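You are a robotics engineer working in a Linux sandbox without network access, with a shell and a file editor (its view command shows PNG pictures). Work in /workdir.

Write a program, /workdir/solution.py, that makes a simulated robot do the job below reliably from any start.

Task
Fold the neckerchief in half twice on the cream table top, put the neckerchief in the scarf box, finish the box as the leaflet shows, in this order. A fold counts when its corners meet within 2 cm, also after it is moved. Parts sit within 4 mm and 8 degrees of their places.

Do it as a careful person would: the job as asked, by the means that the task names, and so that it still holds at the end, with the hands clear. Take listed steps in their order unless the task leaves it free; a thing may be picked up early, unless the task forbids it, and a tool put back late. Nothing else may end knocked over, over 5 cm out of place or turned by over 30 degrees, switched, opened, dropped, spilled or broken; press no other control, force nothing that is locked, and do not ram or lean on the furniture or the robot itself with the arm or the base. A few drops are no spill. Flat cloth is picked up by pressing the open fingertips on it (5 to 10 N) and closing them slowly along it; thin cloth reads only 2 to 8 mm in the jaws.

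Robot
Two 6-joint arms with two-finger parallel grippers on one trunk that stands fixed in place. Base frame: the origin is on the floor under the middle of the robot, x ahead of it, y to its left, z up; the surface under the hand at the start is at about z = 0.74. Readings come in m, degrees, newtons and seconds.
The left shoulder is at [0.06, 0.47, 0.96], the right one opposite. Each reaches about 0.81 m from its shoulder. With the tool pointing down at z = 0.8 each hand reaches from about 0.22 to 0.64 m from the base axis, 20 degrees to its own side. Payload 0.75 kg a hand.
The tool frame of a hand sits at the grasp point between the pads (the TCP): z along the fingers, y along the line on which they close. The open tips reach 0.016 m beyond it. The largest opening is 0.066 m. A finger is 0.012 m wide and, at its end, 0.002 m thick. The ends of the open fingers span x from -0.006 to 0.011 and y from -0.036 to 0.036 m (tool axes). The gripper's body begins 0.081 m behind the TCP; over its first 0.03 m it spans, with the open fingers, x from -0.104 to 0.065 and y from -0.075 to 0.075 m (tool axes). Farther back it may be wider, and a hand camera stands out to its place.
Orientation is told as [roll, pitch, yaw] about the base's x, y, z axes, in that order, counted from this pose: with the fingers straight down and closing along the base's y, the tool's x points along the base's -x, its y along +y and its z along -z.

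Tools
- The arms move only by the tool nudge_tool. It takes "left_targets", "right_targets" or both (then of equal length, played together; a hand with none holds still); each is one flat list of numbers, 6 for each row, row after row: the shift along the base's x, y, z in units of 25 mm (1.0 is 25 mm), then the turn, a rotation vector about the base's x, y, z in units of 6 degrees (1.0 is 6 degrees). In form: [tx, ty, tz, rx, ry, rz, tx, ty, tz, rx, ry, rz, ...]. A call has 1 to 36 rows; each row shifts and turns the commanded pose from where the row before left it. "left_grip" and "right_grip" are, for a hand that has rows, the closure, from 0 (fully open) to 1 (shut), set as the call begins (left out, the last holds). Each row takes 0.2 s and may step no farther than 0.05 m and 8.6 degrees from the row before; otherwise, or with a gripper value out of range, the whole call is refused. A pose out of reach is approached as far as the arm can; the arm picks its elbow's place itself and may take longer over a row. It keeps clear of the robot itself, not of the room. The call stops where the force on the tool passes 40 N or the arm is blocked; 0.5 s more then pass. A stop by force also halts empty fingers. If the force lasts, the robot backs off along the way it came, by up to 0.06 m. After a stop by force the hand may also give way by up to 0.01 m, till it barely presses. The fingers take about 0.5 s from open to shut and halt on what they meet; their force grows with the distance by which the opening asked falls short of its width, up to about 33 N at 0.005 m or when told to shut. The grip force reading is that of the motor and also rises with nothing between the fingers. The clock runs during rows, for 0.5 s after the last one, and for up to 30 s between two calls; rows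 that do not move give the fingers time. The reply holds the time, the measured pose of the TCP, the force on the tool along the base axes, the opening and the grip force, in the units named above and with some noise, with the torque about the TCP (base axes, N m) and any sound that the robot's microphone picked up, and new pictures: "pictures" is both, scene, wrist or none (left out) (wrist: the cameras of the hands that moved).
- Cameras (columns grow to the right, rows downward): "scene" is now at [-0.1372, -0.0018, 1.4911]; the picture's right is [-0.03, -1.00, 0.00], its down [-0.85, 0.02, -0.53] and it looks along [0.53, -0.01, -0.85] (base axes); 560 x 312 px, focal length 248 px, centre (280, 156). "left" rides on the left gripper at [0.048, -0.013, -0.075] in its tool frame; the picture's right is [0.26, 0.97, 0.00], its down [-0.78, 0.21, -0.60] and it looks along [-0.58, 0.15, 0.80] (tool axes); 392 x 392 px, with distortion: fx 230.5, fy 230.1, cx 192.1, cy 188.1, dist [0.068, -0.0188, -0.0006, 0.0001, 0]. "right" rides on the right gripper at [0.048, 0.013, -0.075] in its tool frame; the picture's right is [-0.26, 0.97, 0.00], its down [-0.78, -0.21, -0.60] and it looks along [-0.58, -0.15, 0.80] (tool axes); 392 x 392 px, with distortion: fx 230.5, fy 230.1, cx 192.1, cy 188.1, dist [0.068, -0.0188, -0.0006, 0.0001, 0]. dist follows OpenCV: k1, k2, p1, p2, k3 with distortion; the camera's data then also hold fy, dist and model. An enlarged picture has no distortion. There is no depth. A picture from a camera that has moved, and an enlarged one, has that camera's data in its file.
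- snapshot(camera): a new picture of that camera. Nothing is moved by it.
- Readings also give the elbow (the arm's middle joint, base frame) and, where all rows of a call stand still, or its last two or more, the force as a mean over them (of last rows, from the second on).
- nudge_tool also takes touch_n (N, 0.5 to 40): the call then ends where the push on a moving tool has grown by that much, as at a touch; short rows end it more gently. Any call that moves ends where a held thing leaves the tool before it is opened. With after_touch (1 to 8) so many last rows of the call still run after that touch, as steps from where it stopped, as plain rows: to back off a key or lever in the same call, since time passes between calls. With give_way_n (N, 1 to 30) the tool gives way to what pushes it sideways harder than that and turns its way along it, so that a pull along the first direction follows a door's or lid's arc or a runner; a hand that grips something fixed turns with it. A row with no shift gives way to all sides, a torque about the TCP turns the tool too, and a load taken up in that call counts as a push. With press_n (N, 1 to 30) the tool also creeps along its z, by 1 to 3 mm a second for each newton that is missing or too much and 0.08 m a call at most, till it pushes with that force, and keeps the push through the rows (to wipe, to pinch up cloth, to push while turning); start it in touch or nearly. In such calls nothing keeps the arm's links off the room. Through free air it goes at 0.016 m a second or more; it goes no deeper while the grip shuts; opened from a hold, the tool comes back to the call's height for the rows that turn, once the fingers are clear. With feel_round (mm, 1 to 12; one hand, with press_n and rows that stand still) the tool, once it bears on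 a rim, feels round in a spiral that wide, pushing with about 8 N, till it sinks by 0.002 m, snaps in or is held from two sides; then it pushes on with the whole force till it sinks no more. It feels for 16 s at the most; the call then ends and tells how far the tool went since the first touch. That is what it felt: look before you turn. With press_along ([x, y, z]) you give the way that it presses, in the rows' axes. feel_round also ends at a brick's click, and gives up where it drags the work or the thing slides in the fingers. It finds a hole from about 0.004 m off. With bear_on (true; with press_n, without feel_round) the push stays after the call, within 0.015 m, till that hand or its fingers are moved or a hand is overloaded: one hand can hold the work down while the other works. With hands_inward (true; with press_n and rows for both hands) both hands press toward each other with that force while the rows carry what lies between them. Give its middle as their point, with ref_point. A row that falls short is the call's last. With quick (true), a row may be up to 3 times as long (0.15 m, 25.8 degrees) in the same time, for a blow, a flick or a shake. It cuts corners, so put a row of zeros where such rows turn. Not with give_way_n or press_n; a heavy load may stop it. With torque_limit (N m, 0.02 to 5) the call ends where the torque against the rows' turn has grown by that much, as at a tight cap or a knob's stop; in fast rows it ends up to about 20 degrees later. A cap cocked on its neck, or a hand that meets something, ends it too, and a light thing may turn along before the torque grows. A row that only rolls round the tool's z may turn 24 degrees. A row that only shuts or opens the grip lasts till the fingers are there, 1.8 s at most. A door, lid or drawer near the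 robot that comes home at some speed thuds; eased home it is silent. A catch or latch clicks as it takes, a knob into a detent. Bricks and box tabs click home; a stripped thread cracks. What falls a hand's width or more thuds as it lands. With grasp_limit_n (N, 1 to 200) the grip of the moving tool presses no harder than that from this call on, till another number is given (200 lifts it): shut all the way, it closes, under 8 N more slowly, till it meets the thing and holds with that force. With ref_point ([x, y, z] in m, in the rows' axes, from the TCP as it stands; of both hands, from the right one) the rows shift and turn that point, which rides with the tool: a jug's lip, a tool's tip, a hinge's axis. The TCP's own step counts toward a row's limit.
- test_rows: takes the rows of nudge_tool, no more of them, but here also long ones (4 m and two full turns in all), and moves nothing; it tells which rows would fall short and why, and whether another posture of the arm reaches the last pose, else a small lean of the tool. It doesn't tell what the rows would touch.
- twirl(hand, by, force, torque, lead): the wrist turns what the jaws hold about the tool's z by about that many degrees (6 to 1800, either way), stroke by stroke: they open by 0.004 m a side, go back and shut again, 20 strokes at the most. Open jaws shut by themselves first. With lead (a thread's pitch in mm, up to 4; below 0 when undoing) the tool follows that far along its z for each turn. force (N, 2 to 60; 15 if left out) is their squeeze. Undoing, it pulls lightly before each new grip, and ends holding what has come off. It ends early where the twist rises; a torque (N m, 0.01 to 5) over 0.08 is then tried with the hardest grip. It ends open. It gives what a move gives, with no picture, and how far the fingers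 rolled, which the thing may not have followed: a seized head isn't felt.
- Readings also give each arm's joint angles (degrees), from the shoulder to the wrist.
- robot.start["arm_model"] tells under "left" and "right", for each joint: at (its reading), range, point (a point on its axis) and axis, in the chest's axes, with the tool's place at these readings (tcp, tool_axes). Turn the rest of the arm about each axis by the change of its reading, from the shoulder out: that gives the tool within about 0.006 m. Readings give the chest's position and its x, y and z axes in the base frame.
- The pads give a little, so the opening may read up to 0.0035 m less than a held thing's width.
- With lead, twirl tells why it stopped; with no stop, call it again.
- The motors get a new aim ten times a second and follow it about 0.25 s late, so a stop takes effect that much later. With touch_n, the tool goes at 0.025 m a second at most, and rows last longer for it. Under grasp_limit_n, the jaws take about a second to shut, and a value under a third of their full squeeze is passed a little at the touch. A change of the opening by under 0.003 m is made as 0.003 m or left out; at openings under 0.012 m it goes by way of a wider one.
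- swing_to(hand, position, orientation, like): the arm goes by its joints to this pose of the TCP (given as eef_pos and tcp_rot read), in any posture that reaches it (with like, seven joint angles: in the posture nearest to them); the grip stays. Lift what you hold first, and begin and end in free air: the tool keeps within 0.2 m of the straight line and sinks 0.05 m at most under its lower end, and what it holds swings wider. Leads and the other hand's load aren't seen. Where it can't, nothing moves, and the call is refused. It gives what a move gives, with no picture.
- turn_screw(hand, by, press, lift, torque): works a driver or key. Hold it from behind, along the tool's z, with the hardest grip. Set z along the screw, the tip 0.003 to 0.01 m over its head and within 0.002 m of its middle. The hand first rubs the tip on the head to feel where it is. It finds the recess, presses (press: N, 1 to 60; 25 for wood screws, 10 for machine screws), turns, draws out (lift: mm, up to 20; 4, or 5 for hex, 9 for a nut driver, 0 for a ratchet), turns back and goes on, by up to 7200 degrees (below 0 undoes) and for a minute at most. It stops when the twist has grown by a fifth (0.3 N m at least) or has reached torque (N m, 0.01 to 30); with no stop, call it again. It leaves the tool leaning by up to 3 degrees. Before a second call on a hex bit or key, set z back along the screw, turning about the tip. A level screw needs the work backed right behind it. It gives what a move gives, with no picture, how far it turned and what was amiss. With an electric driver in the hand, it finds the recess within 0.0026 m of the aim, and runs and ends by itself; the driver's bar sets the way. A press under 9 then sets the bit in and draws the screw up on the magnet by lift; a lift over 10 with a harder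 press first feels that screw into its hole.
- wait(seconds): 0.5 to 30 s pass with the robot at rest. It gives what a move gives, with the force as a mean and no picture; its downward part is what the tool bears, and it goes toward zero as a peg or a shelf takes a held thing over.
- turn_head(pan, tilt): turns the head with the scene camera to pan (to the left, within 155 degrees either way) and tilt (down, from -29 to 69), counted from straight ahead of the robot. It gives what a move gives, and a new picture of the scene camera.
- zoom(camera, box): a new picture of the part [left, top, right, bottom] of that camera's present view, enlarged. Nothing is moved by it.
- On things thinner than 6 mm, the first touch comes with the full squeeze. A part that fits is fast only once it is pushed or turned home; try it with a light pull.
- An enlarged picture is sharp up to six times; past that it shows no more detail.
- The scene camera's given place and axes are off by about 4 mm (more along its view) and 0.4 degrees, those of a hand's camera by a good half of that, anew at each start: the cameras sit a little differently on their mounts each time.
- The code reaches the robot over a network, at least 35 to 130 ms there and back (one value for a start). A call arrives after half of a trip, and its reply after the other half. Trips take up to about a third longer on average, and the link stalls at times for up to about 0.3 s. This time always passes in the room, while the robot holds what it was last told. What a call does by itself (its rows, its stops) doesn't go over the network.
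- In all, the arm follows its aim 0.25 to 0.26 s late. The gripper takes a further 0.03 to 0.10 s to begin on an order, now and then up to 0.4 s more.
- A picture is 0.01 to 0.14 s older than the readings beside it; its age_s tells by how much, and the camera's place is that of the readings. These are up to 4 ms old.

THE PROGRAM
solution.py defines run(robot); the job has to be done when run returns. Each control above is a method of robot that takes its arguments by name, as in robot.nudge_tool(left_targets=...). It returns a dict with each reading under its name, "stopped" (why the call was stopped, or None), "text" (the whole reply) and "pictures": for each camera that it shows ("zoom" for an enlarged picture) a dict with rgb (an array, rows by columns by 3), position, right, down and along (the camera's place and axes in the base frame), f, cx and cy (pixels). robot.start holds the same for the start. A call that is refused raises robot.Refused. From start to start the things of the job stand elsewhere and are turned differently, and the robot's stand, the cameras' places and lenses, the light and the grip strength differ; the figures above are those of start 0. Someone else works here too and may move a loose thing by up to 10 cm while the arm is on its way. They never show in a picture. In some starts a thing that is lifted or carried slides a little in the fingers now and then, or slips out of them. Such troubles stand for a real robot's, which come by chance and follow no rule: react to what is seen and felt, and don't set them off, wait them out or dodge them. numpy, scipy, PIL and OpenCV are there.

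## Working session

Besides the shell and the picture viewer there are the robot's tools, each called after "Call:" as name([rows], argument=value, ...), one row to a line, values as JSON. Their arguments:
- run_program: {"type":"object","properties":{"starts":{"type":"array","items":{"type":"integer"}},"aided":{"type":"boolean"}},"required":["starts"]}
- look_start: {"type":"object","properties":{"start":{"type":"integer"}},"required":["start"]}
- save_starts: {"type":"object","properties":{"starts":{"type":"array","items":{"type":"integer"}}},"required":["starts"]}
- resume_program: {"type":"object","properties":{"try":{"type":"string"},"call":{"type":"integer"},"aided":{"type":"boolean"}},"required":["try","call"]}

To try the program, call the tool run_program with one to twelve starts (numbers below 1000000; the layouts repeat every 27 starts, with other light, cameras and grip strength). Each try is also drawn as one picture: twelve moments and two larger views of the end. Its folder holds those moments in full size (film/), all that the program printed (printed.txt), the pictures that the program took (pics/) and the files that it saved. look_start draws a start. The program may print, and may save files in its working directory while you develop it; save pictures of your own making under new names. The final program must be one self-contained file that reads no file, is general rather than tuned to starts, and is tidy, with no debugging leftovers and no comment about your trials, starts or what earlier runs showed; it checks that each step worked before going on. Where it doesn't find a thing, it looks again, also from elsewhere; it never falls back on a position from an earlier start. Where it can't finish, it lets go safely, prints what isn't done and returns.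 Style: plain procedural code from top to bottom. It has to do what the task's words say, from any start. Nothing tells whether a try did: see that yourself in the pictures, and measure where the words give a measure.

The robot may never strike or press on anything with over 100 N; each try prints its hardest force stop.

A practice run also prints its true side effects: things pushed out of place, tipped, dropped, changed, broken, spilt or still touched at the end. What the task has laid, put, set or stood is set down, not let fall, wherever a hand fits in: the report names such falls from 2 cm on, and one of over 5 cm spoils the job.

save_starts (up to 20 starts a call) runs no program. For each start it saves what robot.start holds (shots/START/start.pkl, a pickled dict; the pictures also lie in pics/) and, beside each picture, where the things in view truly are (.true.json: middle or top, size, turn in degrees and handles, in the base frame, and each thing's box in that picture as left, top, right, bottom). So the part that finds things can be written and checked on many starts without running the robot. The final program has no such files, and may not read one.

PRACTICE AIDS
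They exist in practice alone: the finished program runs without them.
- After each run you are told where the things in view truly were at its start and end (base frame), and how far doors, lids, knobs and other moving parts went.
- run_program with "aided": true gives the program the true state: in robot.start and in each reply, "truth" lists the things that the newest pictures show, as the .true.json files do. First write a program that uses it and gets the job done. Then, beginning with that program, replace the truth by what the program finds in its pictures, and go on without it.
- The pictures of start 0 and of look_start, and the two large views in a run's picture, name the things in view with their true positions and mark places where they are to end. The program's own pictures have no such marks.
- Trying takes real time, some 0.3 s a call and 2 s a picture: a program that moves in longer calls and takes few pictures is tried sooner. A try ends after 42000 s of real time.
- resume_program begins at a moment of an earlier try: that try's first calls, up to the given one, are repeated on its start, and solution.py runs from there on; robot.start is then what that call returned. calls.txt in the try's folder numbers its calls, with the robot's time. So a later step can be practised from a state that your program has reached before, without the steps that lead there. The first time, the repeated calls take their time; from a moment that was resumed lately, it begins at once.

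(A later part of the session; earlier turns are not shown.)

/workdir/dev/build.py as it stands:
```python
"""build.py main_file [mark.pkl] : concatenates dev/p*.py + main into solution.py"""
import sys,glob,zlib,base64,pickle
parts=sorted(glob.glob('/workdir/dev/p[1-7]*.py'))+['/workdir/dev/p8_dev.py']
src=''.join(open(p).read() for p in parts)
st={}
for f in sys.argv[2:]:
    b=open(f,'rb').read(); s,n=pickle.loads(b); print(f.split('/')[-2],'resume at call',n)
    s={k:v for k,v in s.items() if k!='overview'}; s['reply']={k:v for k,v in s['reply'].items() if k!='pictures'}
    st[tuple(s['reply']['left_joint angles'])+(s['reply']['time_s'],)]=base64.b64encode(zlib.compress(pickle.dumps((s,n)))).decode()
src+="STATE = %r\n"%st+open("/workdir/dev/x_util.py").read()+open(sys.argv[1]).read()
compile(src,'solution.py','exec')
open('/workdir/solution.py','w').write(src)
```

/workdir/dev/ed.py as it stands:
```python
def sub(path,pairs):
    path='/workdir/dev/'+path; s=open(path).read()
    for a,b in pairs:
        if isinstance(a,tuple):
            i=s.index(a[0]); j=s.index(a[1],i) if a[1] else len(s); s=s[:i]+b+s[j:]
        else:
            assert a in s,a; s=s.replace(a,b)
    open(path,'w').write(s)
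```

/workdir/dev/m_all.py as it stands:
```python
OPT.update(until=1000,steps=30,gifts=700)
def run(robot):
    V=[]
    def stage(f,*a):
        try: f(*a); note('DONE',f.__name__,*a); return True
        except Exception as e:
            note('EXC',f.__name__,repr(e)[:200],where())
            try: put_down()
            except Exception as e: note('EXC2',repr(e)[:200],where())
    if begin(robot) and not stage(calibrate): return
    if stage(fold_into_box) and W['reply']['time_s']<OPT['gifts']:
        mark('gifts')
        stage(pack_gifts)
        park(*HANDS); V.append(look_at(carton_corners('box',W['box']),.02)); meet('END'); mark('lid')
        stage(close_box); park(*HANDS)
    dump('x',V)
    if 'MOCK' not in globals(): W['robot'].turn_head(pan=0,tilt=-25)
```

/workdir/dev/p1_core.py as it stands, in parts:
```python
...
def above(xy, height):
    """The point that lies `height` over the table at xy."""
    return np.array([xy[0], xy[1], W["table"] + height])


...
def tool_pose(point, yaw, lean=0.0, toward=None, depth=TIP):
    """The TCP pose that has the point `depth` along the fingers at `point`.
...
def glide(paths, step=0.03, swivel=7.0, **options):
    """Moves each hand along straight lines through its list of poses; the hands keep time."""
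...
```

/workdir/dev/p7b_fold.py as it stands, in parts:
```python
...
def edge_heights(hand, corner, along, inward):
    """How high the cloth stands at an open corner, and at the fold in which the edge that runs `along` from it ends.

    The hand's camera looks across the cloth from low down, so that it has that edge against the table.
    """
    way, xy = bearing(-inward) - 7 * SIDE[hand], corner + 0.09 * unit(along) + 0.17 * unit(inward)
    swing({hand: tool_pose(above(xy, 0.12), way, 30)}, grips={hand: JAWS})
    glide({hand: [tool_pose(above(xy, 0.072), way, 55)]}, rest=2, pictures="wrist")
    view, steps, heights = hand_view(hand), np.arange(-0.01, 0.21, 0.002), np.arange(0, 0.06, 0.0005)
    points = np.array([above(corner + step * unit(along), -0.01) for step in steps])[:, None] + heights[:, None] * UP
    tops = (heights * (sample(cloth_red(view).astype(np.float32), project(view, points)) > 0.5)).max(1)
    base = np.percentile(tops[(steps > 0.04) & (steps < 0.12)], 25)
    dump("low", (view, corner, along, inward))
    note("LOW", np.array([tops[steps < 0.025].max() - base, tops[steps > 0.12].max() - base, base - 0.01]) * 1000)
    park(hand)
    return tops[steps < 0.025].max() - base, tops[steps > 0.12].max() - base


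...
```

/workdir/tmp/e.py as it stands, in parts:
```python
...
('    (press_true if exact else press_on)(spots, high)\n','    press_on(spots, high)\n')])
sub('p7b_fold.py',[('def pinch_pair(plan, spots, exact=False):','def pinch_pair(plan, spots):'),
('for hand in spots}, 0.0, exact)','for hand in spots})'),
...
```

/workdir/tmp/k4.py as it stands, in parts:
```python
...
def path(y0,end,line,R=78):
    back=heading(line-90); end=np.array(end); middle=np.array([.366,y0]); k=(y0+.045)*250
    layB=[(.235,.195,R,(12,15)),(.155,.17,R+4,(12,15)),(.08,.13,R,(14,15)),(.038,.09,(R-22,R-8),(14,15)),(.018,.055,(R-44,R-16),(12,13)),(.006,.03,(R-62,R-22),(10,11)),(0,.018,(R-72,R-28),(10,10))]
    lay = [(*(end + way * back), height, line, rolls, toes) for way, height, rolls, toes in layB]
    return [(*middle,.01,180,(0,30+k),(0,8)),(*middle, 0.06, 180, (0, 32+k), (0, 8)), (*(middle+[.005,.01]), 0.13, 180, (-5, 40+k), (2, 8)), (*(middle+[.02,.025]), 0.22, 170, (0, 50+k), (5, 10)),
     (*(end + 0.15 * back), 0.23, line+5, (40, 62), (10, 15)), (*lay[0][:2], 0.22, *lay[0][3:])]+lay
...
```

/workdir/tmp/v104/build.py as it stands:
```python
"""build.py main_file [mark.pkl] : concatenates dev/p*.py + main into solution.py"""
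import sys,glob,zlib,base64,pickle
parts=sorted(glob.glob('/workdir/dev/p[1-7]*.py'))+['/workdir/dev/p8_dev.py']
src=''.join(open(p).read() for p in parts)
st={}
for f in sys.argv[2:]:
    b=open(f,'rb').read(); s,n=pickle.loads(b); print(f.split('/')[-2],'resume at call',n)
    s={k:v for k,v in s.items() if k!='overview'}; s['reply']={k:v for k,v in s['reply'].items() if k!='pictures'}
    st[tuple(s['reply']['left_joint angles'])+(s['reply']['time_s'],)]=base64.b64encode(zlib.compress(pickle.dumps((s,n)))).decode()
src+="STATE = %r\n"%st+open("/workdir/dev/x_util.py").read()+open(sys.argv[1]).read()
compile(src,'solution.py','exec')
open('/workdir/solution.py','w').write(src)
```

```bash
cd /workdir && python3 - <<'E'
import sys; sys.path.insert(0,'dev')
from ed import sub
sub('p7b_fold.py',[('glide({hand: [tool_pose(above(xy, 0.072), way, 55)]}, rest=2, pictures="wrist")','glide({hand: [tool_pose(above(xy, 0.072), way, 55)]}, swivel=3.0, rest=2, pictures="wrist")')])
sub('m_all.py',[('until=1000,steps=30,gifts=700','until=1300,steps=30,gifts=1000')])
E
python3 dev/build.py dev/m_all.py; grep -h "EXC" runs/11[5-7]*/log.txt | cut -d' ' -f3- | cut -c1-150 | sort | uniq -c | sort -rn | head; grep -h "TROUBLE" runs/11[5-7]*/log.txt | cut -d' ' -f3- | cut -c1-150 | sort | uniq -c | sort -rn | head
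```

```text
      6 EXC fold_into_box Trouble('the neckerchief is not folded and in the box') fold_into_box<stage
      1 EXC 2650, in run | try: f(V) | File "solution.py", line 2668, in main | box_square(plan,sheets,0); put_down(); clear_the_table(); stag('boxed'); note(
```

Call:
run_program(starts=[28,36,38,39,41,42,43,44,46,51,52,53], aided=true)

```text
start 28: the program ran to its end; ended at 1081 s after 542 calls; force stops 0; side effects: none; picture: runs/118_start28/film.png
truly, at the start (base frame, m): neckerchief middle [0.411, -0.02, 0.761], its own corners [[0.378, 0.086, 0.741], [0.364, -0.036, 0.741], [0.48, -0.151, 0.741], [0.441, 0.03, 0.741]], 25% lying open; cream table top top [0.56, 0.0, 0.74], turned -90.0 degrees; scarf box top [0.359, -0.385, 0.744], turned -90.0 degrees; scarf box lid middle [0.38, 0.41, 0.766], turned -95.0 degrees; scent bottle middle [0.721, 0.333, 0.756], turned -116.0 degrees; cedar block middle [0.661, 0.289, 0.755], turned 177.0 degrees; ring case middle [0.594, 0.123, 0.755], turned 52.0 degrees; guest soap middle [0.64, -0.383, 0.754], turned 91.0 degrees; lip balm middle [0.58, -0.354, 0.754], turned -31.0 degrees; scarf box middle [0.39, -0.385, 0.76], turned -90.0 degrees
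truly, at the end (base frame, m): neckerchief middle [0.362, -0.377, 0.747], its own corners [[0.441, -0.277, 0.758], [0.445, -0.276, 0.754], [0.442, -0.272, 0.754], [0.441, -0.274, 0.758]], 26% lying open; cream table top top [0.56, 0.0, 0.74], turned -90.0 degrees; scarf box top [0.359, -0.385, 0.744], turned -90.0 degrees; scarf box lid middle [0.38, 0.41, 0.766], turned -95.0 degrees; cedar block middle [0.603, 0.338, 0.755], turned 180.0 degrees; lip balm middle [0.58, -0.561, 0.754], turned 0.0 degrees; scarf box middle [0.39, -0.385, 0.76], turned -90.0 degrees

start 36: the program ran to its end; ended at 1344 s after 735 calls; force stops 0; side effects: none; picture: runs/118_start36/film.png
truly, at the start (base frame, m): neckerchief middle [0.41, -0.052, 0.761], its own corners [[0.377, 0.064, 0.744], [0.362, -0.053, 0.741], [0.407, -0.228, 0.741], [0.482, 0.009, 0.741]], 21% lying open; cream table top top [0.56, 0.0, 0.74], turned -90.0 degrees; scarf box top [0.359, -0.385, 0.744], turned -90.0 degrees; scarf box lid middle [0.426, 0.376, 0.766], turned -91.0 degrees; scent bottle middle [0.396, 0.182, 0.756], turned -121.0 degrees; cedar block middle [0.531, 0.143, 0.755], turned 158.0 degrees; ring case middle [0.719, 0.305, 0.755], turned -101.0 degrees; guest soap middle [0.624, -0.306, 0.754], turned -35.0 degrees; lip balm middle [0.663, -0.075, 0.754], turned 88.0 degrees; scarf box middle [0.39, -0.385, 0.76], turned -90.0 degrees
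truly, at the end (base frame, m): neckerchief middle [0.382, 0.001, 0.744], its own corners [[0.474, 0.085, 0.741], [0.484, 0.069, 0.741], [0.47, 0.099, 0.741], [0.475, 0.079, 0.741]], 26% lying open; cream table top top [0.56, 0.0, 0.74], turned -90.0 degrees; scarf box top [0.359, -0.385, 0.744], turned -90.0 degrees; scarf box lid middle [0.426, 0.376, 0.766], turned -91.0 degrees; guest soap middle [0.579, -0.561, 0.754], turned -90.0 degrees; lip balm middle [0.499, -0.58, 0.754], turned 39.0 degrees; scarf box middle [0.39, -0.385, 0.76], turned -90.0 degrees

start 38: the program ran to its end; ended at 1443 s after 806 calls; force stops 1, the hardest at 40 N; side effects: none; picture: runs/118_start38/film.png
truly, at the start (base frame, m): neckerchief middle [0.412, 0.025, 0.759], its own corners [[0.374, 0.126, 0.741], [0.35, 0.002, 0.741], [0.414, -0.166, 0.741], [0.485, 0.098, 0.741]], 26% lying open; cream table top top [0.56, 0.05, 0.74], turned -90.0 degrees; scarf box top [0.359, -0.335, 0.744], turned -90.0 degrees; scarf box lid middle [0.396, 0.453, 0.766], turned -86.0 degrees; scent bottle middle [0.715, 0.382, 0.756], turned 58.0 degrees; cedar block middle [0.429, 0.279, 0.755], turned -78.0 degrees; ring case middle [0.605, 0.258, 0.755], turned 100.0 degrees; guest soap middle [0.628, -0.355, 0.754], turned 44.0 degrees; lip balm middle [0.583, -0.208, 0.754], turned 65.0 degrees
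truly, at the end (base frame, m): neckerchief middle [0.407, 0.014, 0.743], its own corners [[0.619, -0.157, 0.741], [0.251, -0.157, 0.747], [0.21, 0.183, 0.771], [0.533, 0.194, 0.764]], 86% lying open; cream table top top [0.56, 0.05, 0.74], turned -90.0 degrees; scarf box lid middle [0.396, 0.453, 0.766], turned -86.0 degrees; ring case middle [0.616, 0.451, 0.755], turned 90.0 degrees

start 39: the program ran to its end; ended at 1332 s after 723 calls; force stops 0; side effects: none; picture: runs/118_start39/film.png
truly, at the start (base frame, m): neckerchief middle [0.494, -0.068, 0.762], its own corners [[0.47, 0.03, 0.742], [0.432, -0.086, 0.741], [0.422, -0.221, 0.741], [0.537, -0.039, 0.741]], 23% lying open; cream table top top [0.61, -0.05, 0.74], turned -90.0 degrees; scarf box top [0.409, -0.435, 0.744], turned -90.0 degrees; scarf box lid middle [0.461, 0.411, 0.766], turned -162.0 degrees; scent bottle middle [0.549, 0.053, 0.756], turned -162.0 degrees; cedar block middle [0.516, 0.11, 0.755], turned -18.0 degrees; ring case middle [0.425, 0.102, 0.755], turned -90.0 degrees; guest soap middle [0.678, -0.178, 0.754], turned 171.0 degrees; lip balm middle [0.64, -0.537, 0.754], turned -77.0 degrees; scarf box middle [0.44, -0.435, 0.76], turned -90.0 degrees
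truly, at the end (base frame, m): neckerchief middle [0.365, -0.046, 0.742], its own corners [[0.46, -0.246, 0.742], [0.447, -0.241, 0.746], [0.454, 0.149, 0.742], [0.46, 0.151, 0.741]], 51% lying open; cream table top top [0.61, -0.05, 0.74], turned -90.0 degrees; scarf box top [0.407, -0.431, 0.744], turned -90.0 degrees; scarf box lid middle [0.461, 0.411, 0.766], turned -162.0 degrees; ring case middle [0.286, 0.308, 0.755], turned -45.0 degrees; scarf box middle [0.438, -0.431, 0.76], turned -90.0 degrees

start 41: the program ran to its end; ended at 1760 s after 1227 calls; force stops 0; side effects: none; picture: runs/118_start41/film.png
truly, at the start (base frame, m): neckerchief middle [0.395, -0.085, 0.758], its own corners [[0.372, 0.005, 0.743], [0.338, -0.106, 0.741], [0.372, -0.265, 0.741], [0.462, -0.054, 0.741]], 25% lying open; cream table top top [0.56, -0.05, 0.74], turned -90.0 degrees; scarf box top [0.359, -0.435, 0.744], turned -90.0 degrees; scarf box lid middle [0.38, 0.372, 0.766], turned -89.0 degrees; scent bottle middle [0.592, 0.208, 0.756], turned 27.0 degrees; cedar block middle [0.526, 0.183, 0.755], turned 175.0 degrees; ring case middle [0.586, 0.044, 0.755], turned -75.0 degrees; guest soap middle [0.608, -0.286, 0.754], turned -113.0 degrees; lip balm middle [0.609, -0.157, 0.754], turned -136.0 degrees; scarf box middle [0.39, -0.435, 0.76], turned -90.0 degrees
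truly, at the end (base frame, m): neckerchief middle [0.366, -0.451, 0.746], its own corners [[0.453, -0.361, 0.755], [0.453, -0.373, 0.759], [0.467, -0.359, 0.745], [0.468, -0.359, 0.745]], 26% lying open; scarf box top [0.36, -0.451, 0.744], turned -88.0 degrees; scarf box lid middle [0.389, -0.449, 0.79], turned -88.0 degrees; guest soap middle [0.422, -0.209, 0.754], turned 45.0 degrees; scarf box middle [0.391, -0.45, 0.76], turned -88.0 degrees

start 42: the program ran to its end; ended at 1321 s after 633 calls; force stops 0; side effects: none; picture: runs/118_start42/film.png
truly, at the start (base frame, m): neckerchief middle [0.437, 0.029, 0.759], its own corners [[0.438, 0.132, 0.741], [0.373, 0.028, 0.741], [0.452, -0.103, 0.741], [0.558, 0.083, 0.743]], 27% lying open; cream table top top [0.56, 0.05, 0.74], turned -90.0 degrees; scarf box top [0.36, -0.335, 0.744], turned -90.0 degrees; scarf box lid middle [0.415, 0.435, 0.766], turned -88.0 degrees; scent bottle middle [0.398, 0.218, 0.756], turned -70.0 degrees; cedar block middle [0.664, 0.464, 0.755], turned 72.0 degrees; ring case middle [0.766, 0.461, 0.755], turned 128.0 degrees; guest soap middle [0.523, -0.16, 0.754], turned 43.0 degrees; lip balm middle [0.639, 0.057, 0.754], turned 124.0 degrees; scarf box middle [0.39, -0.335, 0.76], turned -90.0 degrees
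truly, at the end (base frame, m): neckerchief middle [0.436, 0.009, 0.742], its own corners [[0.24, -0.177, 0.742], [0.244, 0.199, 0.741], [0.638, 0.192, 0.741], [0.593, -0.169, 0.741]], 96% lying open; cream table top top [0.56, 0.05, 0.74], turned -90.0 degrees; scarf box lid middle [0.415, 0.435, 0.766], turned -88.0 degrees

start 43: the program ran to its end; ended at 1433 s after 741 calls; force stops 0; side effects: none; picture: runs/118_start43/film.png
truly, at the start (base frame, m): neckerchief middle [0.459, -0.147, 0.761], its own corners [[0.467, -0.043, 0.741], [0.398, -0.156, 0.741], [0.441, -0.292, 0.741], [0.523, -0.129, 0.741]], 20% lying open; cream table top top [0.56, -0.1, 0.74], turned -90.0 degrees; scarf box top [0.359, -0.485, 0.744], turned -90.0 degrees; scarf box lid middle [0.391, 0.362, 0.766], turned 165.0 degrees; scent bottle middle [0.708, 0.312, 0.756], turned -151.0 degrees; cedar block middle [0.251, -0.01, 0.755], turned -157.0 degrees; ring case middle [0.58, 0.081, 0.755], turned -26.0 degrees; guest soap middle [0.641, -0.211, 0.754], turned -127.0 degrees; lip balm middle [0.613, -0.41, 0.754], turned 102.0 degrees; scarf box middle [0.39, -0.485, 0.76], turned -90.0 degrees; leaflet middle [0.809, -0.43, 0.873], turned -90.0 degrees
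truly, at the end (base frame, m): neckerchief middle [0.414, 0.046, 0.752], its own corners [[0.461, 0.021, 0.759], [0.472, 0.123, 0.741], [0.261, 0.048, 0.741], [0.436, 0.157, 0.747]], 23% lying open; cream table top top [0.56, -0.1, 0.74], turned -90.0 degrees; scarf box top [0.359, -0.485, 0.744], turned -90.0 degrees; scarf box lid middle [0.391, 0.362, 0.766], turned 165.0 degrees; cedar block middle [0.28, -0.681, 0.755], turned 135.0 degrees; ring case middle [0.578, 0.319, 0.755], turned 0.0 degrees; guest soap middle [0.461, -0.681, 0.754], turned 135.0 degrees; lip balm middle [0.54, -0.681, 0.754], turned 45.0 degrees; scarf box middle [0.39, -0.485, 0.76], turned -90.0 degrees

start 44: the program ran to its end; ended at 1681 s after 1118 calls; force stops 0; side effects: none; picture: runs/118_start44/film.png
truly, at the start (base frame, m): neckerchief middle [0.455, -0.048, 0.758], its own corners [[0.472, 0.043, 0.741], [0.397, -0.052, 0.74], [0.423, -0.197, 0.741], [0.548, -0.055, 0.742]], 22% lying open; cream table top top [0.56, 0.0, 0.74], turned -90.0 degrees; scarf box top [0.36, -0.385, 0.744], turned -90.0 degrees; scarf box lid middle [0.42, 0.402, 0.766], turned -88.0 degrees; scent bottle middle [0.715, 0.208, 0.756], turned -152.0 degrees; cedar block middle [0.448, 0.129, 0.755], turned 66.0 degrees; ring case middle [0.729, 0.354, 0.755], turned -174.0 degrees; guest soap middle [0.642, -0.225, 0.754], turned 51.0 degrees; lip balm middle [0.605, -0.322, 0.754], turned 2.0 degrees
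truly, at the end (base frame, m): neckerchief middle [0.342, -0.39, 0.748], its own corners [[0.442, -0.306, 0.746], [0.435, -0.299, 0.746], [0.435, -0.303, 0.745], [0.413, -0.31, 0.748]], 24% lying open; scarf box top [0.335, -0.387, 0.744], turned -91.0 degrees; scarf box lid middle [0.364, -0.387, 0.786], turned -91.0 degrees; scent bottle middle [0.491, -0.299, 0.76], turned 89.0 degrees; cedar block middle [0.49, -0.347, 0.759], turned -1.0 degrees; ring case middle [0.489, -0.391, 0.759], turned 89.0 degrees; scarf box middle [0.366, -0.388, 0.76], turned -91.0 degrees

start 46: the program ran to its end; ended at 1320 s after 777 calls; force stops 0; side effects: none; picture: runs/118_start46/film.png
truly, at the start (base frame, m): neckerchief middle [0.389, -0.093, 0.758], its own corners [[0.377, -0.002, 0.741], [0.346, -0.112, 0.741], [0.334, -0.251, 0.741], [0.467, -0.023, 0.741]], 25% lying open; cream table top top [0.56, -0.05, 0.74], turned -90.0 degrees; scarf box top [0.359, -0.435, 0.744], turned -90.0 degrees; scarf box lid middle [0.416, 0.382, 0.766], turned -80.0 degrees; scent bottle middle [0.715, 0.47, 0.756], turned -85.0 degrees; cedar block middle [0.382, 0.162, 0.755], turned -165.0 degrees; ring case middle [0.647, 0.144, 0.755], turned 137.0 degrees; guest soap middle [0.582, -0.187, 0.754], turned -100.0 degrees; lip balm middle [0.594, -0.357, 0.754], turned -74.0 degrees; scarf box middle [0.39, -0.435, 0.76], turned -90.0 degrees; leaflet middle [0.753, -0.485, 0.873], turned -81.0 degrees
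truly, at the end (base frame, m): neckerchief middle [0.444, -0.001, 0.741], its own corners [[0.638, 0.187, 0.747], [0.251, 0.199, 0.741], [0.248, -0.196, 0.743], [0.636, -0.188, 0.745]], 97% lying open; cream table top top [0.56, -0.05, 0.74], turned -90.0 degrees; scarf box top [0.359, -0.435, 0.744], turned -90.0 degrees; scarf box lid middle [0.416, 0.382, 0.766], turned -80.0 degrees; guest soap middle [0.561, -0.63, 0.754], turned -90.0 degrees; scarf box middle [0.39, -0.435, 0.76], turned -90.0 degrees

start 51: the program ran to its end; ended at 1072 s after 590 calls; force stops 0; side effects: none; picture: runs/118_start51/film.png
truly, at the start (base frame, m): neckerchief middle [0.431, -0.135, 0.758], its own corners [[0.406, -0.04, 0.748], [0.369, -0.142, 0.741], [0.37, -0.273, 0.742], [0.508, -0.111, 0.741]], 26% lying open; cream table top top [0.56, -0.1, 0.74], turned -90.0 degrees; scarf box top [0.359, -0.485, 0.744], turned -90.0 degrees; scarf box lid middle [0.385, 0.332, 0.766], turned 7.0 degrees; scent bottle middle [0.604, 0.046, 0.756], turned 168.0 degrees; cedar block middle [0.648, 0.385, 0.755], turned 169.0 degrees; ring case middle [0.57, 0.305, 0.755], turned 140.0 degrees; guest soap middle [0.612, -0.116, 0.754], turned 117.0 degrees; lip balm middle [0.641, -0.387, 0.754], turned 112.0 degrees; scarf box middle [0.39, -0.485, 0.76], turned -90.0 degrees; folded shorts middle [0.339, 1.011, 0.78], turned -90.0 degrees; folded shorts middle [0.34, 1.018, 0.764], turned -89.0 degrees; folded shorts middle [0.347, 1.018, 0.748], turned -91.0 degrees
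truly, at the end (base frame, m): neckerchief middle [0.367, -0.482, 0.747], its own corners [[0.46, -0.384, 0.746], [0.458, -0.384, 0.745], [0.459, -0.387, 0.745], [0.449, -0.385, 0.755]], 25% lying open; cream table top top [0.56, -0.1, 0.74], turned -90.0 degrees; scarf box top [0.359, -0.485, 0.744], turned -90.0 degrees; scarf box lid middle [0.385, 0.332, 0.766], turned 7.0 degrees; cedar block middle [0.648, 0.385, 0.755], turned 169.0 degrees; ring case middle [0.57, 0.305, 0.755], turned 140.0 degrees; guest soap middle [0.539, -0.681, 0.754], turned 45.0 degrees; scarf box middle [0.39, -0.485, 0.76], turned -90.0 degrees

start 52: the program ran to its end; ended at 1317 s after 806 calls; force stops 0; side effects: none; picture: runs/118_start52/film.png
truly, at the start (base frame, m): neckerchief middle [0.417, -0.064, 0.758], its own corners [[0.434, 0.033, 0.741], [0.357, -0.063, 0.741], [0.4, -0.21, 0.741], [0.475, -0.04, 0.741]], 24% lying open; cream table top top [0.56, 0.0, 0.74], turned -90.0 degrees; scarf box top [0.359, -0.385, 0.744], turned -90.0 degrees; scarf box lid middle [0.449, 0.393, 0.766], turned 5.0 degrees; scent bottle middle [0.764, 0.436, 0.756], turned -129.0 degrees; cedar block middle [0.502, 0.174, 0.755], turned 10.0 degrees; ring case middle [0.65, -0.031, 0.755], turned 142.0 degrees; guest soap middle [0.653, -0.189, 0.754], turned 124.0 degrees; lip balm middle [0.535, -0.212, 0.754], turned 152.0 degrees; scarf box middle [0.39, -0.385, 0.76], turned -90.0 degrees
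truly, at the end (base frame, m): neckerchief middle [0.365, -0.381, 0.746], its own corners [[0.457, -0.287, 0.748], [0.459, -0.284, 0.747], [0.455, -0.281, 0.747], [0.458, -0.284, 0.745]], 26% lying open; scarf box top [0.357, -0.386, 0.744], turned -91.0 degrees; scarf box lid middle [0.387, -0.386, 0.786], turned -91.0 degrees; scent bottle middle [0.512, -0.297, 0.76], turned 89.0 degrees; cedar block middle [0.51, -0.344, 0.759], turned -91.0 degrees; ring case middle [0.51, -0.388, 0.759], turned -91.0 degrees; guest soap middle [0.511, -0.436, 0.758], turned 90.0 degrees; scarf box middle [0.388, -0.386, 0.76], turned -91.0 degrees

start 53: the program ran to its end; ended at 1313 s after 687 calls; force stops 0; side effects: none; picture: runs/118_start53/film.png
truly, at the start (base frame, m): neckerchief middle [0.507, -0.019, 0.758], its own corners [[0.535, 0.067, 0.741], [0.444, -0.016, 0.741], [0.469, -0.161, 0.741], [0.589, -0.022, 0.741]], 19% lying open; cream table top top [0.56, 0.0, 0.74], turned -90.0 degrees; scarf box top [0.359, -0.385, 0.744], turned -90.0 degrees; scarf box lid middle [0.397, 0.478, 0.766], turned 1.0 degrees; scent bottle middle [0.558, 0.118, 0.756], turned -10.0 degrees; cedar block middle [0.62, 0.255, 0.755], turned 40.0 degrees; ring case middle [0.535, 0.207, 0.755], turned 127.0 degrees; guest soap middle [0.598, -0.295, 0.754], turned -17.0 degrees; lip balm middle [0.616, -0.164, 0.754], turned 164.0 degrees; scarf box middle [0.39, -0.385, 0.76], turned -90.0 degrees
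truly, at the end (base frame, m): neckerchief middle [0.338, -0.043, 0.742], its own corners [[0.416, -0.239, 0.743], [0.421, 0.143, 0.754], [0.44, 0.155, 0.743], [0.43, -0.237, 0.741]], 50% lying open; cream table top top [0.56, 0.0, 0.74], turned -90.0 degrees; scarf box lid middle [0.397, 0.478, 0.766], turned 1.0 degrees; scent bottle middle [0.604, 0.341, 0.756], turned 0.0 degrees; ring case middle [0.598, 0.422, 0.755], turned 180.0 degrees; lip balm middle [0.604, -0.48, 0.754], turned -180.0 degrees; scarf box middle [0.39, -0.385, 0.76], turned -90.0 degrees
```

```bash
cd /workdir && cat tmp/us.py && python3 tmp/us.py 118 | cut -c1-220 | head -230
```

```text
import sys,glob,re
for d in sorted(glob.glob('/workdir/runs/%s_start*'%sys.argv[1]),key=lambda d:int(d.split('start')[1])):
    if len(sys.argv)>2 and d.split('start')[1] not in sys.argv[2:]: continue
    out=[]
    for l in open(d+'/log.txt'):
        p=l.split()
        if len(p)<3: continue
        k=p[2]
        if k=='STEP': out.append('\n   %s %s %s'%(p[0],p[1],p[3].replace('spread_','').upper()))
        elif k=='NODES': out.append('n%s/%s'%(p[3],p[4]))
        elif k=='HOLD': out.append(p[3][0]+('C' if p[4]=='corner' else 'b'))
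        elif k=='lifted': out.append('w'+'/'.join('%d'%round(float(x)*1e4) for x in re.findall(r'[\d.]+',' '.join(p[3:]))))
        elif k=='TRAILED' and p[3]!='MEET': out.append('~')
        elif k=='MARK' and p[3]=='PC': out.append('PC')
        elif k=='taut': out.append('t%d'%float(re.findall(r'[\d.]+',l)[-1]))
        elif k=='SENSE': out.append('<%s K%+d D%+d x%s>'%(p[3][0],float(p[4]),float(p[5]),p[6]))
        elif k=='scooped': out.append('sc%.0f'%(float(p[3])*1e4))
        elif k=='IN': out.append('IN'+str([round(float(x)) for x in l.split('[')[1].split(']')[0].split()]).replace(' ','')+'%.0f'%float(p[-1]))
        elif k=='edge': out.append('len%.2f'%float(p[4]))
        elif k in('TROUBLE','EXC') and 'not folded' not in l: out.append('!'+' '.join(p[3:])[:90])
        elif k=='!!': out.append('!!'+('slip' if 'left the tool' in l else 'force' if 'force' in l else 'short' if 'short' in l else ' '.join(p[3:])[:40]))
        elif k=='close' and p[3]=='look' and float(p[-1])>=.85: out.append('cl%s'%p[-1])
        elif k in('laidA','laidB','BOXED','END') and p[3]=='MEET':
            n=re.findall(r'\((\d+),',l); out.append('%s[%s]'%(k,'/'.join(n) if k=='laidA' else p[-1]))
        elif k=='STATE' and p[3]=='MEET':
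            n=re.findall(r'\((\d+),',l)
            if int(n[1])<50: out.append('S[%s/%s]'%('/'.join(n),p[-1]))
        elif k in('ONCE','TWICE','LOW'): out.append(k+str([round(float(x)) for x in re.findall(r'-?[\d.]+(?:e[+-]\d+)?|inf',l.split('[')[1].split(']')[0].replace('inf','999'))]).replace(' ',''))
        elif k=='LAID' and p[3]!='MEET': out.append('L')
        elif k=='CORNER' and float(re.findall(r'-?[\d.]+',l.split('[')[1])[0])>.5: out.append('c%s/%s'%(p[-2][1:],p[-1]))
        elif k=='HEMS': out.append('H'+'/'.join(x if x=='none' else '%.0f'%float(x) for x in p[3:]))
        elif k=='step': out.append('s%.0f'%float(p[3])+str([round(float(x)) for x in l.split('[')[1].split(']')[0].split()]).replace(' ',''))
        elif k=='DONE' and p[3]!='calibrate': out.append('DONE:'+p[3])
    print(d.split('/')[-1],' '.join(out))
118_start28 n0/0 
   184 #103 FROM_HEAP rb w22 ~ lC w22 PC ~ rC w30 !!short ~ rC w22 PC ~ ~ ~ lb w21 PC ~ lC w22 t334 <r K+1 D+1 x0> L n3/44 
   504 #245 BY_EDGE w22/21 len0.33 t299 n4/49 
   566 #276 FIRST_FOLD w22/22 laidA[9/24] n2/21 S[9/23/395] ONCE[13,4,14,1] 
   613 #303 FROM_HEAP lC w21 ~ rC w22 PC ~ ~ ~ lb w22 PC ~ lC w22 t301 <r K+1 D+1 x0> L n4/49 
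   834 #403 FIRST_FOLD w21/22 laidA[6/16] n2/21 S[6/16/394] ONCE[8,2,9,0] ONCE[7,-4,8,0] LOW[9,6,3] 
   912 #450 SECOND_FOLD s7[1,6] laidB[33] n1/9 S[2/12/33] TWICE[-2,0,-1,1] LOW[6,12,5] 
   1032 #514 BOX_SQUARE sc39 IN[2,5]5 IN[2,5]6 BOXED[6] DONE:fold_into_box
118_start36 n0/0 
   241 #141 FROM_HEAP lb w18 ~ rC w21 PC ~ ~ ~ lC w23 PC ~ rC w18 t300 <l K+1 D+1 x0> L n2/37 
   464 #249 BY_EDGE w26/21 len0.33 t297 L n3/43 
   524 #286 BY_EDGE w23/26 len0.33 t298 n5/49 
   584 #318 FIRST_FOLD w18/23 laidA[14/32] n2/21 S[14/31/394] ONCE[4,5,9,0] ONCE[4,-3,7,0] LOW[17,11,1] 
   654 #358 FROM_HEAP lC w21 ~ rC w23 PC ~ lC w21 t320 <r K+1 D+1 x0> L n2/29 
   796 #445 BY_EDGE w23/23 len0.33 t297 n4/49 
   856 #477 FIRST_FOLD w21/21 laidA[8/25] n2/21 S[8/24/397] ONCE[1,5,5,0] ONCE[1,-2,1,0] LOW[14,10,0] 
   921 #510 FROM_HEAP rC w21 ~ lC w21 PC ~ rC w23 t336 <l K+1 D+1 x0> L n4/49 
   1058 #584 FIRST_FOLD w18/23 laidA[16/18] n2/20 S[17/18/395] ONCE[4,1,12,0] ONCE[10,-3,19,0] LOW[0,14,0] 
   1123 #617 SECOND_FOLD s5[1,4] laidB[31] n1/8 S[10/11/31] TWICE[-4,9,5,-19] LOW[0,4,5] 
   1230 #676 FROM_HEAP lC w31 n1/8 S[6/15/36] TWICE[-1,11,8,-22] LOW[4,4,6] 
   1286 #705 FROM_HEAP lb w44 n1/9 S[6/13/33] TWICE[-1,13,5,-23] LOW[4,16,6]
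118_start38 !!force n1/2 
   240 #149 FROM_HEAP rC w24 ~ lb w20 PC ~ lC w24 t300 <r K+1 D+1 x0> L n4/49 
   391 #223 FIRST_FOLD w20/24 laidA[14/18] n2/21 S[12/17/396] ONCE[11,4,19,0] ONCE[6,-5,18,0] LOW[5,14,0] 
   460 #256 SECOND_FOLD s6[2,4] laidB[24] n1/9 S[5/18/23] TWICE[-2,1,-3,17] LOW[15,16,0] 
   576 #315 FROM_HEAP lC w24 ~ rb w32 ~ rC w24 PC ~ rC w20 t301 <l K+1 D+1 x0> L n4/47 
   765 #410 BY_EDGE w20/20 len0.33 t298 L n4/49 
   830 #453 FIRST_FOLD w20/24 laidA[11/16] n2/21 S[11/17/394] ONCE[9,0,10,0] ONCE[10,5,8,0] LOW[14,14,2] 
   895 #486 FROM_HEAP lC w24 ~ rb w24 PC ~ rC !!short w20 t300 <l K+1 D+1 x0> L n4/42 
   1036 #576 BY_EDGE w24/20 len0.33 t301 L n3/43 
   1098 #612 BY_EDGE w24/24 len0.33 t301 n4/48 
   1167 #658 FIRST_FOLD w24/20 laidA[13/50] n2/20 ONCE[-3,-2,8,0] ONCE[3,-2,8,0] LOW[2,11,3] 
   1241 #691 SECOND_FOLD s8[0,8] n2/20 ONCE[-4,-4,8,0] ONCE[-3,8,-7,0] 
   1280 #724 FROM_HEAP lC w24 ~ rb w24 PC ~ rC w20 t314 <l K+1 D+1 x0> L n3/33
118_start39 n1/0 
   252 #151 FROM_HEAP rC w22 ~ lb w23 PC ~ lC !!short w23 t297 <r K+1 D+1 x0> L n3/44 
   403 #230 BY_EDGE w20/23 len0.33 t303 n4/49 
   463 #263 FIRST_FOLD w20/22 laidA[14/16] n2/21 S[14/16/397] ONCE[-1,2,3,0] ONCE[5,0,6,0] LOW[4,8,-1] 
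   534 #296 SECOND_FOLD s5[1,4] laidB[30] n1/8 S[6/8/30] TWICE[14,5,-1,12] LOW[4,20,0] 
   645 #362 FROM_HEAP lC w29 ~ ~ ~ ~ rb w27 ~ rb w22 PC ~ rC w21 t297 <l K+1 D+1 x0> L n4/49 
   872 #467 FIRST_FOLD w21/22 laidA[14/14] n2/21 S[14/14/398] ONCE[4,-3,5,0] ONCE[9,5,8,0] LOW[-3,11,0] 
   938 #500 SECOND_FOLD s2[3,0] laidB[23] n1/9 S[7/11/23] TWICE[18,-1,0,19] LOW[0,14,3] 
   1055 #573 FROM_HEAP lC w18 ~ rC w22 PC ~ rC !!short !!short w23 t298 <l K+1 D+1 x0> L n3/45 
   1196 #651 BY_EDGE w21/22 len0.33 t297 n3/46 
   1261 #689 FIRST_FOLD w20/19 laidA[7/16] n2/21 S[6/14/397] ONCE[4,4,8,0] ONCE[-1,-1,2,0] LOW[5,9,-2]
118_start41 n1/2 
   306 #179 FROM_HEAP rC w21 ~ lb w21 PC ~ lC w21 t301 <r K+1 D+1 x0> L n3/44 
   463 #266 BY_EDGE w21/21 len0.33 t320 n4/49 
   530 #302 FIRST_FOLD w21/21 laidA[12/18] n2/21 S[12/19/395] ONCE[4,4,11,0] ONCE[9,-3,15,0] LOW[6,10,1] 
   598 #335 SECOND_FOLD s8[3,5] laidB[28] n1/9 S[10/12/27] TWICE[9,-3,-4,0] LOW[8,6,3] 
   710 #402 BOX_SQUARE sc34 IN[9,-2]-2 IN[10,-1]-2 BOXED[24] DONE:fold_into_box !pack_gifts Trouble('not in its pocket: guest soap, lip balm') pack_gifts<stage END[24] DONE:close_box
118_start42 n0/0 
   207 #108 FROM_HEAP rb w21 ~ ~ lC w21 PC ~ rC w18 t339 <l K+1 D+1 x0> L n4/49 
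   365 #185 FIRST_FOLD w21/21 laidA[11/17] n2/21 S[11/17/396] ONCE[8,-1,14,0] ONCE[9,9,15,1] 
   424 #226 FROM_HEAP lC w29 ~ ~ ~ rC w21 PC ~ rC w29 ~ ~ rC w21 PC ~ rC w21 t320 <l K+1 D+1 x0> L n1/14 
   728 #371 FROM_HEAP lb w26 ~ ~ ~ ~ rb w21 PC ~ lC w18 PC ~ rC !!short w29 ~ rb w21 PC ~ rC w31 !!short n0/0 
   1045 #505 FROM_HEAP rb w23 ~ ~ lC w21 PC ~ ~ rC w0 ~ rC w21 PC ~ rC w23 t313 <l K+1 D+1 x0> L n4/49
118_start43 n0/0 
   248 #148 FROM_HEAP rb w24 ~ ~ lC w20 PC ~ rC w20 t338 <l K+1 D+1 x0> L n3/48 
   415 #235 FIRST_FOLD w24/20 laidA[10/16] n2/21 S[10/18/396] ONCE[7,-3,12,0] ONCE[6,3,15,0] LOW[0,44,2] 
   485 #268 SECOND_FOLD s5[1,4] laidB[23] n1/9 S[3/7/22] TWICE[-1,11,0,0] LOW[6,2,6] 
   592 #328 FROM_HEAP lC w20 ~ rC w20 PC ~ rC w34 ~ rb w20 PC ~ rC w31 ~ rC w20 PC ~ rC w20 t303 <l K+1 D+1 x0> L n4/49 
   904 #485 FIRST_FOLD w20/20 laidA[10/13] n2/21 S[10/13/397] ONCE[3,0,3,0] ONCE[8,-2,13,0] LOW[0,1,2] 
   979 #525 SECOND_FOLD s4[2,2] laidB[35] n1/5 S[5/10/29] 
   1082 #595 FROM_HEAP lC w20 ~ rb w27 ~ rb w41 ~ rb ~ rb w27 ~ rb w31 ~ rb w31 n0/0
118_start44 n0/0 
   232 #130 FROM_HEAP rb w23 ~ ~ lC w23 PC ~ ~ ~ rC w20 PC ~ rC w23 t331 t334 <l K-1 D+1 x0> L n3/49 
   496 #263 FIRST_FOLD w20/23 laidA[14/34] n2/21 S[13/34/395] ONCE[7,-4,13,0] ONCE[-1,-1,6,0] LOW[8,16,0] 
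   573 #303 SECOND_FOLD s4[2,2] laidB[32] n1/6 S[8/12/31] TWICE[-2,-3,16,-4] LOW[0,12,2] 
   681 #361 BOX_SQUARE sc35 IN[-1,-2]1 IN[-1,-2]1 BOXED[29] DONE:fold_into_box !!slip !!slip !pack_gifts Trouble('not in its pocket: guest soap') pack_gifts<stage END[29] DONE:close_box
118_start46 n1/0 
   242 #148 FROM_HEAP rC w22 ~ lb w22 PC ~ lC w22 t297 <r K+1 D+1 x0> L n4/49 
   389 #220 FIRST_FOLD w22/22 laidA[19/30] n2/21 S[18/29/405] ONCE[9,10,15,0] ONCE[26,-2,34,0] 
   438 #249 FROM_HEAP rC w22 ~ lb w22 PC ~ lC w22 t298 <r K+1 D+1 x0> L n4/49 
   581 #320 FIRST_FOLD w22/22 laidA[8/15] n2/21 S[7/14/396] ONCE[5,-1,12,0] ONCE[10,-1,21,0] LOW[3,12,0] 
   655 #360 SECOND_FOLD s5[1,4] laidB[37] n1/8 S[5/8/35] TWICE[13,-4,2,25] LOW[6,14,5] 
   762 #420 FROM_HEAP lC w19 ~ rb w22 PC ~ rC w22 t301 <l K+1 D+1 x0> L n4/49 
   907 #505 FIRST_FOLD w22/22 laidA[12/21] n2/21 S[13/21/400] ONCE[2,7,3,0] ONCE[7,-2,13,0] LOW[10,13,-1] 
   985 #552 SECOND_FOLD s-3[2,-4] s-3[-4,0] s-4[-4,0] n2/21 S[12/21/397] ONCE[2,8,-2,0] ONCE[5,-2,14,0] LOW[10,11,0] 
   1054 #610 SECOND_FOLD s-3[-1,-2] s-3[-1,-2] s-4[-7,3] n2/21 S[12/21/397] 
   1103 #664 FROM_HEAP lC w22 ~ rC w19 PC ~ lC w22 t286 t295 <r K-1 D+1 x0> L n3/17 
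   1252 #742 BY_EDGE w19/22 len0.33 t301 n5/49
118_start51 n1/2 
   193 #100 FROM_HEAP rC w22 ~ lC w21 PC ~ rC w22 t300 <l K+1 D+1 x0> L n4/49 
   341 #179 FIRST_FOLD w21/22 laidA[15/16] n2/21 S[14/16/401] ONCE[5,-5,11,0] ONCE[8,4,9,0] LOW[0,10,1] 
   414 #212 SECOND_FOLD s4[1,2] laidB[46] n1/6 S[5/9/45] TWICE[39,-1,-2,50] LOW[3,26,6] 
   527 #280 FROM_HEAP lC w21 ~ rb w21 PC ~ rC w19 t303 <l K+1 D+1 x0> L n4/49 
   657 #351 FIRST_FOLD w22/19 laidA[16/30] n2/21 S[16/30/410] ONCE[-3,6,-11,0] 
   703 #380 FROM_HEAP rC w21 ~ lb w21 PC ~ lC w21 t301 <r K+1 D+1 x0> L n4/49 
   837 #451 FIRST_FOLD w21/21 laidA[11/15] n2/21 S[11/14/398] ONCE[4,-4,10,0] ONCE[5,1,1,0] LOW[1,10,2] 
   910 #491 SECOND_FOLD s2[0,2] laidB[17] n1/9 S[4/8/17] TWICE[9,-2,-4,3] LOW[4,12,8] 
   1024 #559 BOX_SQUARE sc39 IN[8,-4]3 IN[8,-1]4 BOXED[14] DONE:fold_into_box
118_start52 !!slip n0/0 
   254 #141 FROM_HEAP rb w22 ~ ~ ~ ~ lb w18 PC ~ rC w22 PC ~ ~ lC cl4.87 ~ lC w22 PC ~ ~ rC w22 t334 <l K+1 D+1 x0> L n4/44 
   590 #291 BY_EDGE w28/20 len0.33 t302 L n3/46 
   641 #326 BY_EDGE w20/22 len0.33 t298 n3/48 
   698 #358 FIRST_FOLD w20/20 laidA[10/12] n2/21 S[10/12/398] ONCE[3,5,6,0] ONCE[3,-2,9,0] LOW[2,5,2] 
   761 #391 SECOND_FOLD s5[-1,6] laidB[12] n1/9 S[5/5/12] TWICE[-3,2,-4,-4] LOW[0,0,6] 
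   873 #457 BOX_SQUARE sc40 IN[-3,4]2 IN[-2,5]1 BOXED[5] DONE:fold_into_box DONE:pack_gifts END[6] DONE:close_box
118_start53 !!short n0/0 
   298 #173 FROM_HEAP rb w17 ~ ~ lC w20 PC ~ rC w20 t301 <l K+1 D+1 x0> L n4/49 
   455 #246 FIRST_FOLD w23/20 laidA[10/28] n2/21 S[11/27/396] ONCE[9,-4,11,0] ONCE[9,6,18,0] LOW[2,12,0] 
   523 #277 SECOND_FOLD s4[0,4] laidB[35] n1/9 S[9/16/33] TWICE[3,18,22,6] LOW[9,12,5] 
   631 #334 FROM_HEAP lC w23 ~ rb w26 ~ rb w20 PC ~ rC w20 t301 <l K+1 D+1 x0> L n2/40 
   818 #425 FROM_HEAP rb w20 ~ lC w23 PC ~ rC w23 t348 <l K+1 D+1 x0> L n3/48 
   973 #511 FIRST_FOLD w23/20 laidA[17/32] n2/20 S[18/31/391] ONCE[5,-2,19,0] ONCE[10,17,1,1] 
   1021 #538 FROM_HEAP rC w30 n1/20 S[31/34/372] 
   1062 #560 FROM_HEAP lb w40 n1/20 S[29/30/377] 
   1101 #582 FROM_HEAP lC w20 ~ rC w23 PC ~ lC w23 t335 <r K+1 D+1 x0> L n4/49 
   1244 #655 FIRST_FOLD w23/20 laidA[14/26] n2/20 S[14/25/395] ONCE[6,-3,14,0] ONCE[6,-2,12,0] LOW[4,7,0]
```

```bash
cd /workdir && cat tmp/f3.py && python3 tmp/f3.py 118 | cut -c1-200
```

```text
import sys,glob,re,numpy as np
np.set_printoptions(precision=0,suppress=True,linewidth=220)
def cs(l): return np.array([float(x) for x in l.split('[')[1].split(']')[0].split()]).reshape(4,3)*1000-[0,0,740]
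def f(c): 
    r=c-np.r_[c[[1,2],:2].mean(0),0]; return ' '.join('(%3d %3d %2d)'%tuple(p) for p in r)
for d in sorted(glob.glob('/workdir/runs/%s_start*'%sys.argv[1]),key=lambda d:int(d.split('start')[1])):
    L=open(d+'/log.txt').read().split('\n'); last=None; o=None; buf=[]
    for i,l in enumerate(L):
        p=l.split()
        if len(p)<4: continue
        if p[2]=='STATE' and p[3]!='MEET':
            last=cs(l)
            if o is not None and any('laidB' in b for b in buf): print('\n'.join(buf))
            o=None
        if p[2]=='STEP' and p[3]=='second_fold':
            far=np.argsort(-flat[:,0])[:2]; far=far[np.argsort(-flat[far,1])]; near=[k for k in np.argsort(-flat[:,1]) if k not in far]
            o=[far[0],near[0],near[1],far[1]]; buf=['%s %s'%(d.split('start')[1],p[1]),'  once  '+f(last[o])]
        if p[2]=='STEP' and p[3]=='first_fold': flat=last
        if o is not None and p[2] in('drawn','hangB','laidB') and p[3]!='MEET': buf.append('  %s '%p[2]+f(cs(l)[o]))
        if o is not None and p[2] in('step','pinched','length'): buf[0]+=' | '+re.sub(r'(\.\d{4})\d+',r'\1',' '.join(p[2:]))
28 #450 | step 6.9137 [0.914 6. ] | pinched [('right', 0.0022)] | pinched [('left', 0.0034)] | length 0.1769
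  once  (-12 196  9) ( -6 196 11) (  6 -196  1) ( -5 -186  6)
  drawn (-17 178  8) (-10 177 10) ( 10 -177  1) ( -3 -168  6)
  hangB ( 19  -9 61) ( 18   0 52) (-18   0 33) (-37  12 40)
  laidB ( -2   3 10) ( -3   1 10) (  3  -1  3) (-17  24  0)
36 #617 | step 4.6395 [1.14 3.5 ] | pinched [('right', 0.0018)] | pinched [('left', 0.0047)] | length 0.1765
  once  (-15 198  4) (  1 196  1) ( -1 -196  1) (-17 -189  5)
  drawn (-23 173  4) ( -7 168  1) (  7 -168  2) ( -8 -164  5)
  hangB (  3  -7 66) (  3  -4 64) ( -3   4 30) (-24  17 35)
  laidB ( -3  -4  4) (-13  -7  1) ( 13   7  1) ( -1   5  1)
38 #256 | step 6.2015 [1.702 4.5 ] | pinched [('right', 0.0024)] | pinched [('left', 0.0024)] | length 0.1763
  once  ( -9 203 15) ( -3 193 13) (  3 -193  1) (-10 -182  4)
  drawn (-16 181 16) (-11 171 13) ( 11 -171  1) ( -4 -164  4)
  hangB ( 25  -8 56) ( 18   4 57) (-18  -4 32) (-35  10 38)
  laidB ( -6   1 18) ( -6   4 14) (  6  -4  3) ( -3  16  0)
39 #296 | step 5.2657 [1.266 4. ] | pinched [('right', 0.004)] | pinched [('left', 0.0026)] | length 0.1770
  once  ( -3 190  2) (  7 198  1) ( -7 -198  1) (-20 -190  7)
  drawn ( -8 171  2) (  3 177  1) ( -3 -177  1) (-15 -172  6)
  hangB ( 18  13 50) ( 22   1 44) (-22  -1 30) (-20  30 20)
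  laidB (-11  20  4) ( -2   2  2) (  2  -2  1) ( -7  26  1)
39 #500 | step 2.1778 [ 2.678 -0.5 ] | pinched [('right', 0.0026)] | pinched [('left', 0.0022)] | length 0.1752
  once  ( -6 191  3) (  5 197  5) ( -5 -197  1) (-19 -199  2)
  drawn ( -8 173  3) (  4 177  5) ( -4 -177  1) (-17 -181  2)
  hangB ( 30  15 45) ( 38   4 47) (-38  -4 33) (-32  22 21)
  laidB (  2  21  5) (  2   0  6) ( -2   0  2) ( -6  11  1)
41 #335 | step 7.9816 [2.982 5. ] | pinched [('right', 0.0018)] | pinched [('left', 0.0021)] | length 0.1753
  once  (-12 201  5) ( -6 193 12) (  6 -193  4) ( -9 -184 11)
  drawn (-18 173  6) (-13 163 13) ( 13 -163  3) (  0 -159 11)
  hangB ( 23   6 36) ( 20  12 49) (-20 -12 34) (-19   5 23)
  laidB (  7   9  9) ( -9   7 15) (  9  -7  1) (  6   2  1)
43 #268 | step 5.2061 [0.706 4.5 ] | pinched [('right', 0.002)] | pinched [('left', 0.0034)] | length 0.1757
  once  (-13 189 11) ( -1 197  1) (  1 -197  1) ( -9 -199  1)
  drawn (-13 170 11) ( -1 176  1) (  1 -176  1) ( -7 -180  2)
  hangB ( 19   3 65) ( 11   0 43) (-11   0 32) (-13   0 32)
  laidB (-19   0 12) ( -1   0  1) (  1   0  1) ( -7  -5  1)
43 #525 | step 3.6404 [2.14 1.5 ] | pinched [('right', 0.0024)] | pinched [('left', 0.002)] | length 0.1746
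  once  (-12 199  7) (  0 198  1) (  0 -198  1) ( -8 -195  2)
  drawn (-19 178  7) ( -6 176  1) (  6 -176  1) ( -4 -175  2)
  hangB ( 39  25 51) ( 18   0 47) (-18   0 33) (-16  28 19)
  laidB (  3  33  8) ( -3   0  2) (  3   0  1) ( -2  20  1)
44 #303 | step 4.4824 [1.982 2.5 ] | pinched [('right', 0.0017)] | pinched [('left', 0.0035)] | length 0.1745
  once  (-27 178  1) (  2 196  1) ( -2 -196  6) (-15 -199  7)
  drawn (-33 157  1) ( -3 173  1) (  3 -173  7) (-10 -181  7)
  hangB ( 15  14 42) (  2  -9 31) ( -2   9 18) ( -2   4 21)
  laidB (-17  22  4) ( -2  -6  2) (  2   6  1) ( -5   6  1)
46 #360 | step 5.3420 [1.342 4. ] | pinched [('right', 0.0022)] | pinched [('left', 0.0022)] | length 0.1743
  once  ( -2 196  2) ( 11 197  1) (-11 -197  1) (-17 -196  5)
  drawn ( -6 178  2) (  7 177  1) ( -7 -177  1) (-14 -178  4)
  hangB ( 21   8 62) ( 27   1 52) (-27  -1 33) (-34   4 32)
  laidB (  2  34  6) ( -1   2  5) (  1  -2  5) (  5  28  1)
51 #212 | step 3.9000 [1.4 2.5] | pinched [('right', 0.0025)] | pinched [('left', 0.0022)] | length 0.1758
  once  ( -7 187  7) (  3 198  1) ( -3 -198  1) (-16 -203  2)
  drawn (-11 165  7) (  0 173  1) (  0 -173  1) (-13 -180  1)
  hangB (  0  24 47) ( 11   2 32) (-11  -2 23) (-11  -8 30)
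  laidB ( -4  42  8) ( -1  -2  1) (  1   2  1) (-10   2  1)
51 #491 | step 2.4968 [-0.003 2.5 ] | pinched [('right', 0.0022)] | pinched [('left', 0.0067)] | length 0.1772
  once  ( -5 190 10) (  3 198  1) ( -3 -198  1) (-14 -199  4)
  drawn ( -6 172 10) (  2 178  1) ( -2 -178  1) (-13 -180  3)
  hangB ( 36   7 53) ( 33   0 49) (-33   0 33) (-33   7 23)
  laidB (  0  12 11) (  0  -2  1) (  0   2  1) ( -6   4  1)
52 #391 | step 4.7691 [-0.731 5.5 ] | pinched [('right', 0.0022)] | pinched [('left', 0.0034)] | length 0.1771
  once  ( -8 199  2) (  1 198  1) ( -1 -198  1) (-11 -192  2)
  drawn (-15 180  2) ( -5 177  1) (  5 -177  1) ( -5 -172  2)
  hangB ( 28  -4 58) ( 26   2 51) (-26  -2 30) (-26   4 30)
  laidB ( -1   2  3) ( -3  -2  2) (  3   2  2) ( -1   9  1)
53 #277 | step 3.6320 [0.132 3.5 ] | pinched [('right', 0.0017)] | pinched [('left', 0.0026)] | length 0.1763
  once  (-20 182 15) (  0 197  5) (  0 -197  1) (-10 -199  1)
  drawn (-19 162 15) (  1 174  4) ( -1 -174  1) (-11 -178  1)
  hangB (  7  12 53) (  6  -3 33) ( -6   3 21) ( -9  -9 33)
  laidB (-25  10 18) ( -2  -3  4) (  2   3  1) (  4  19  1)
```

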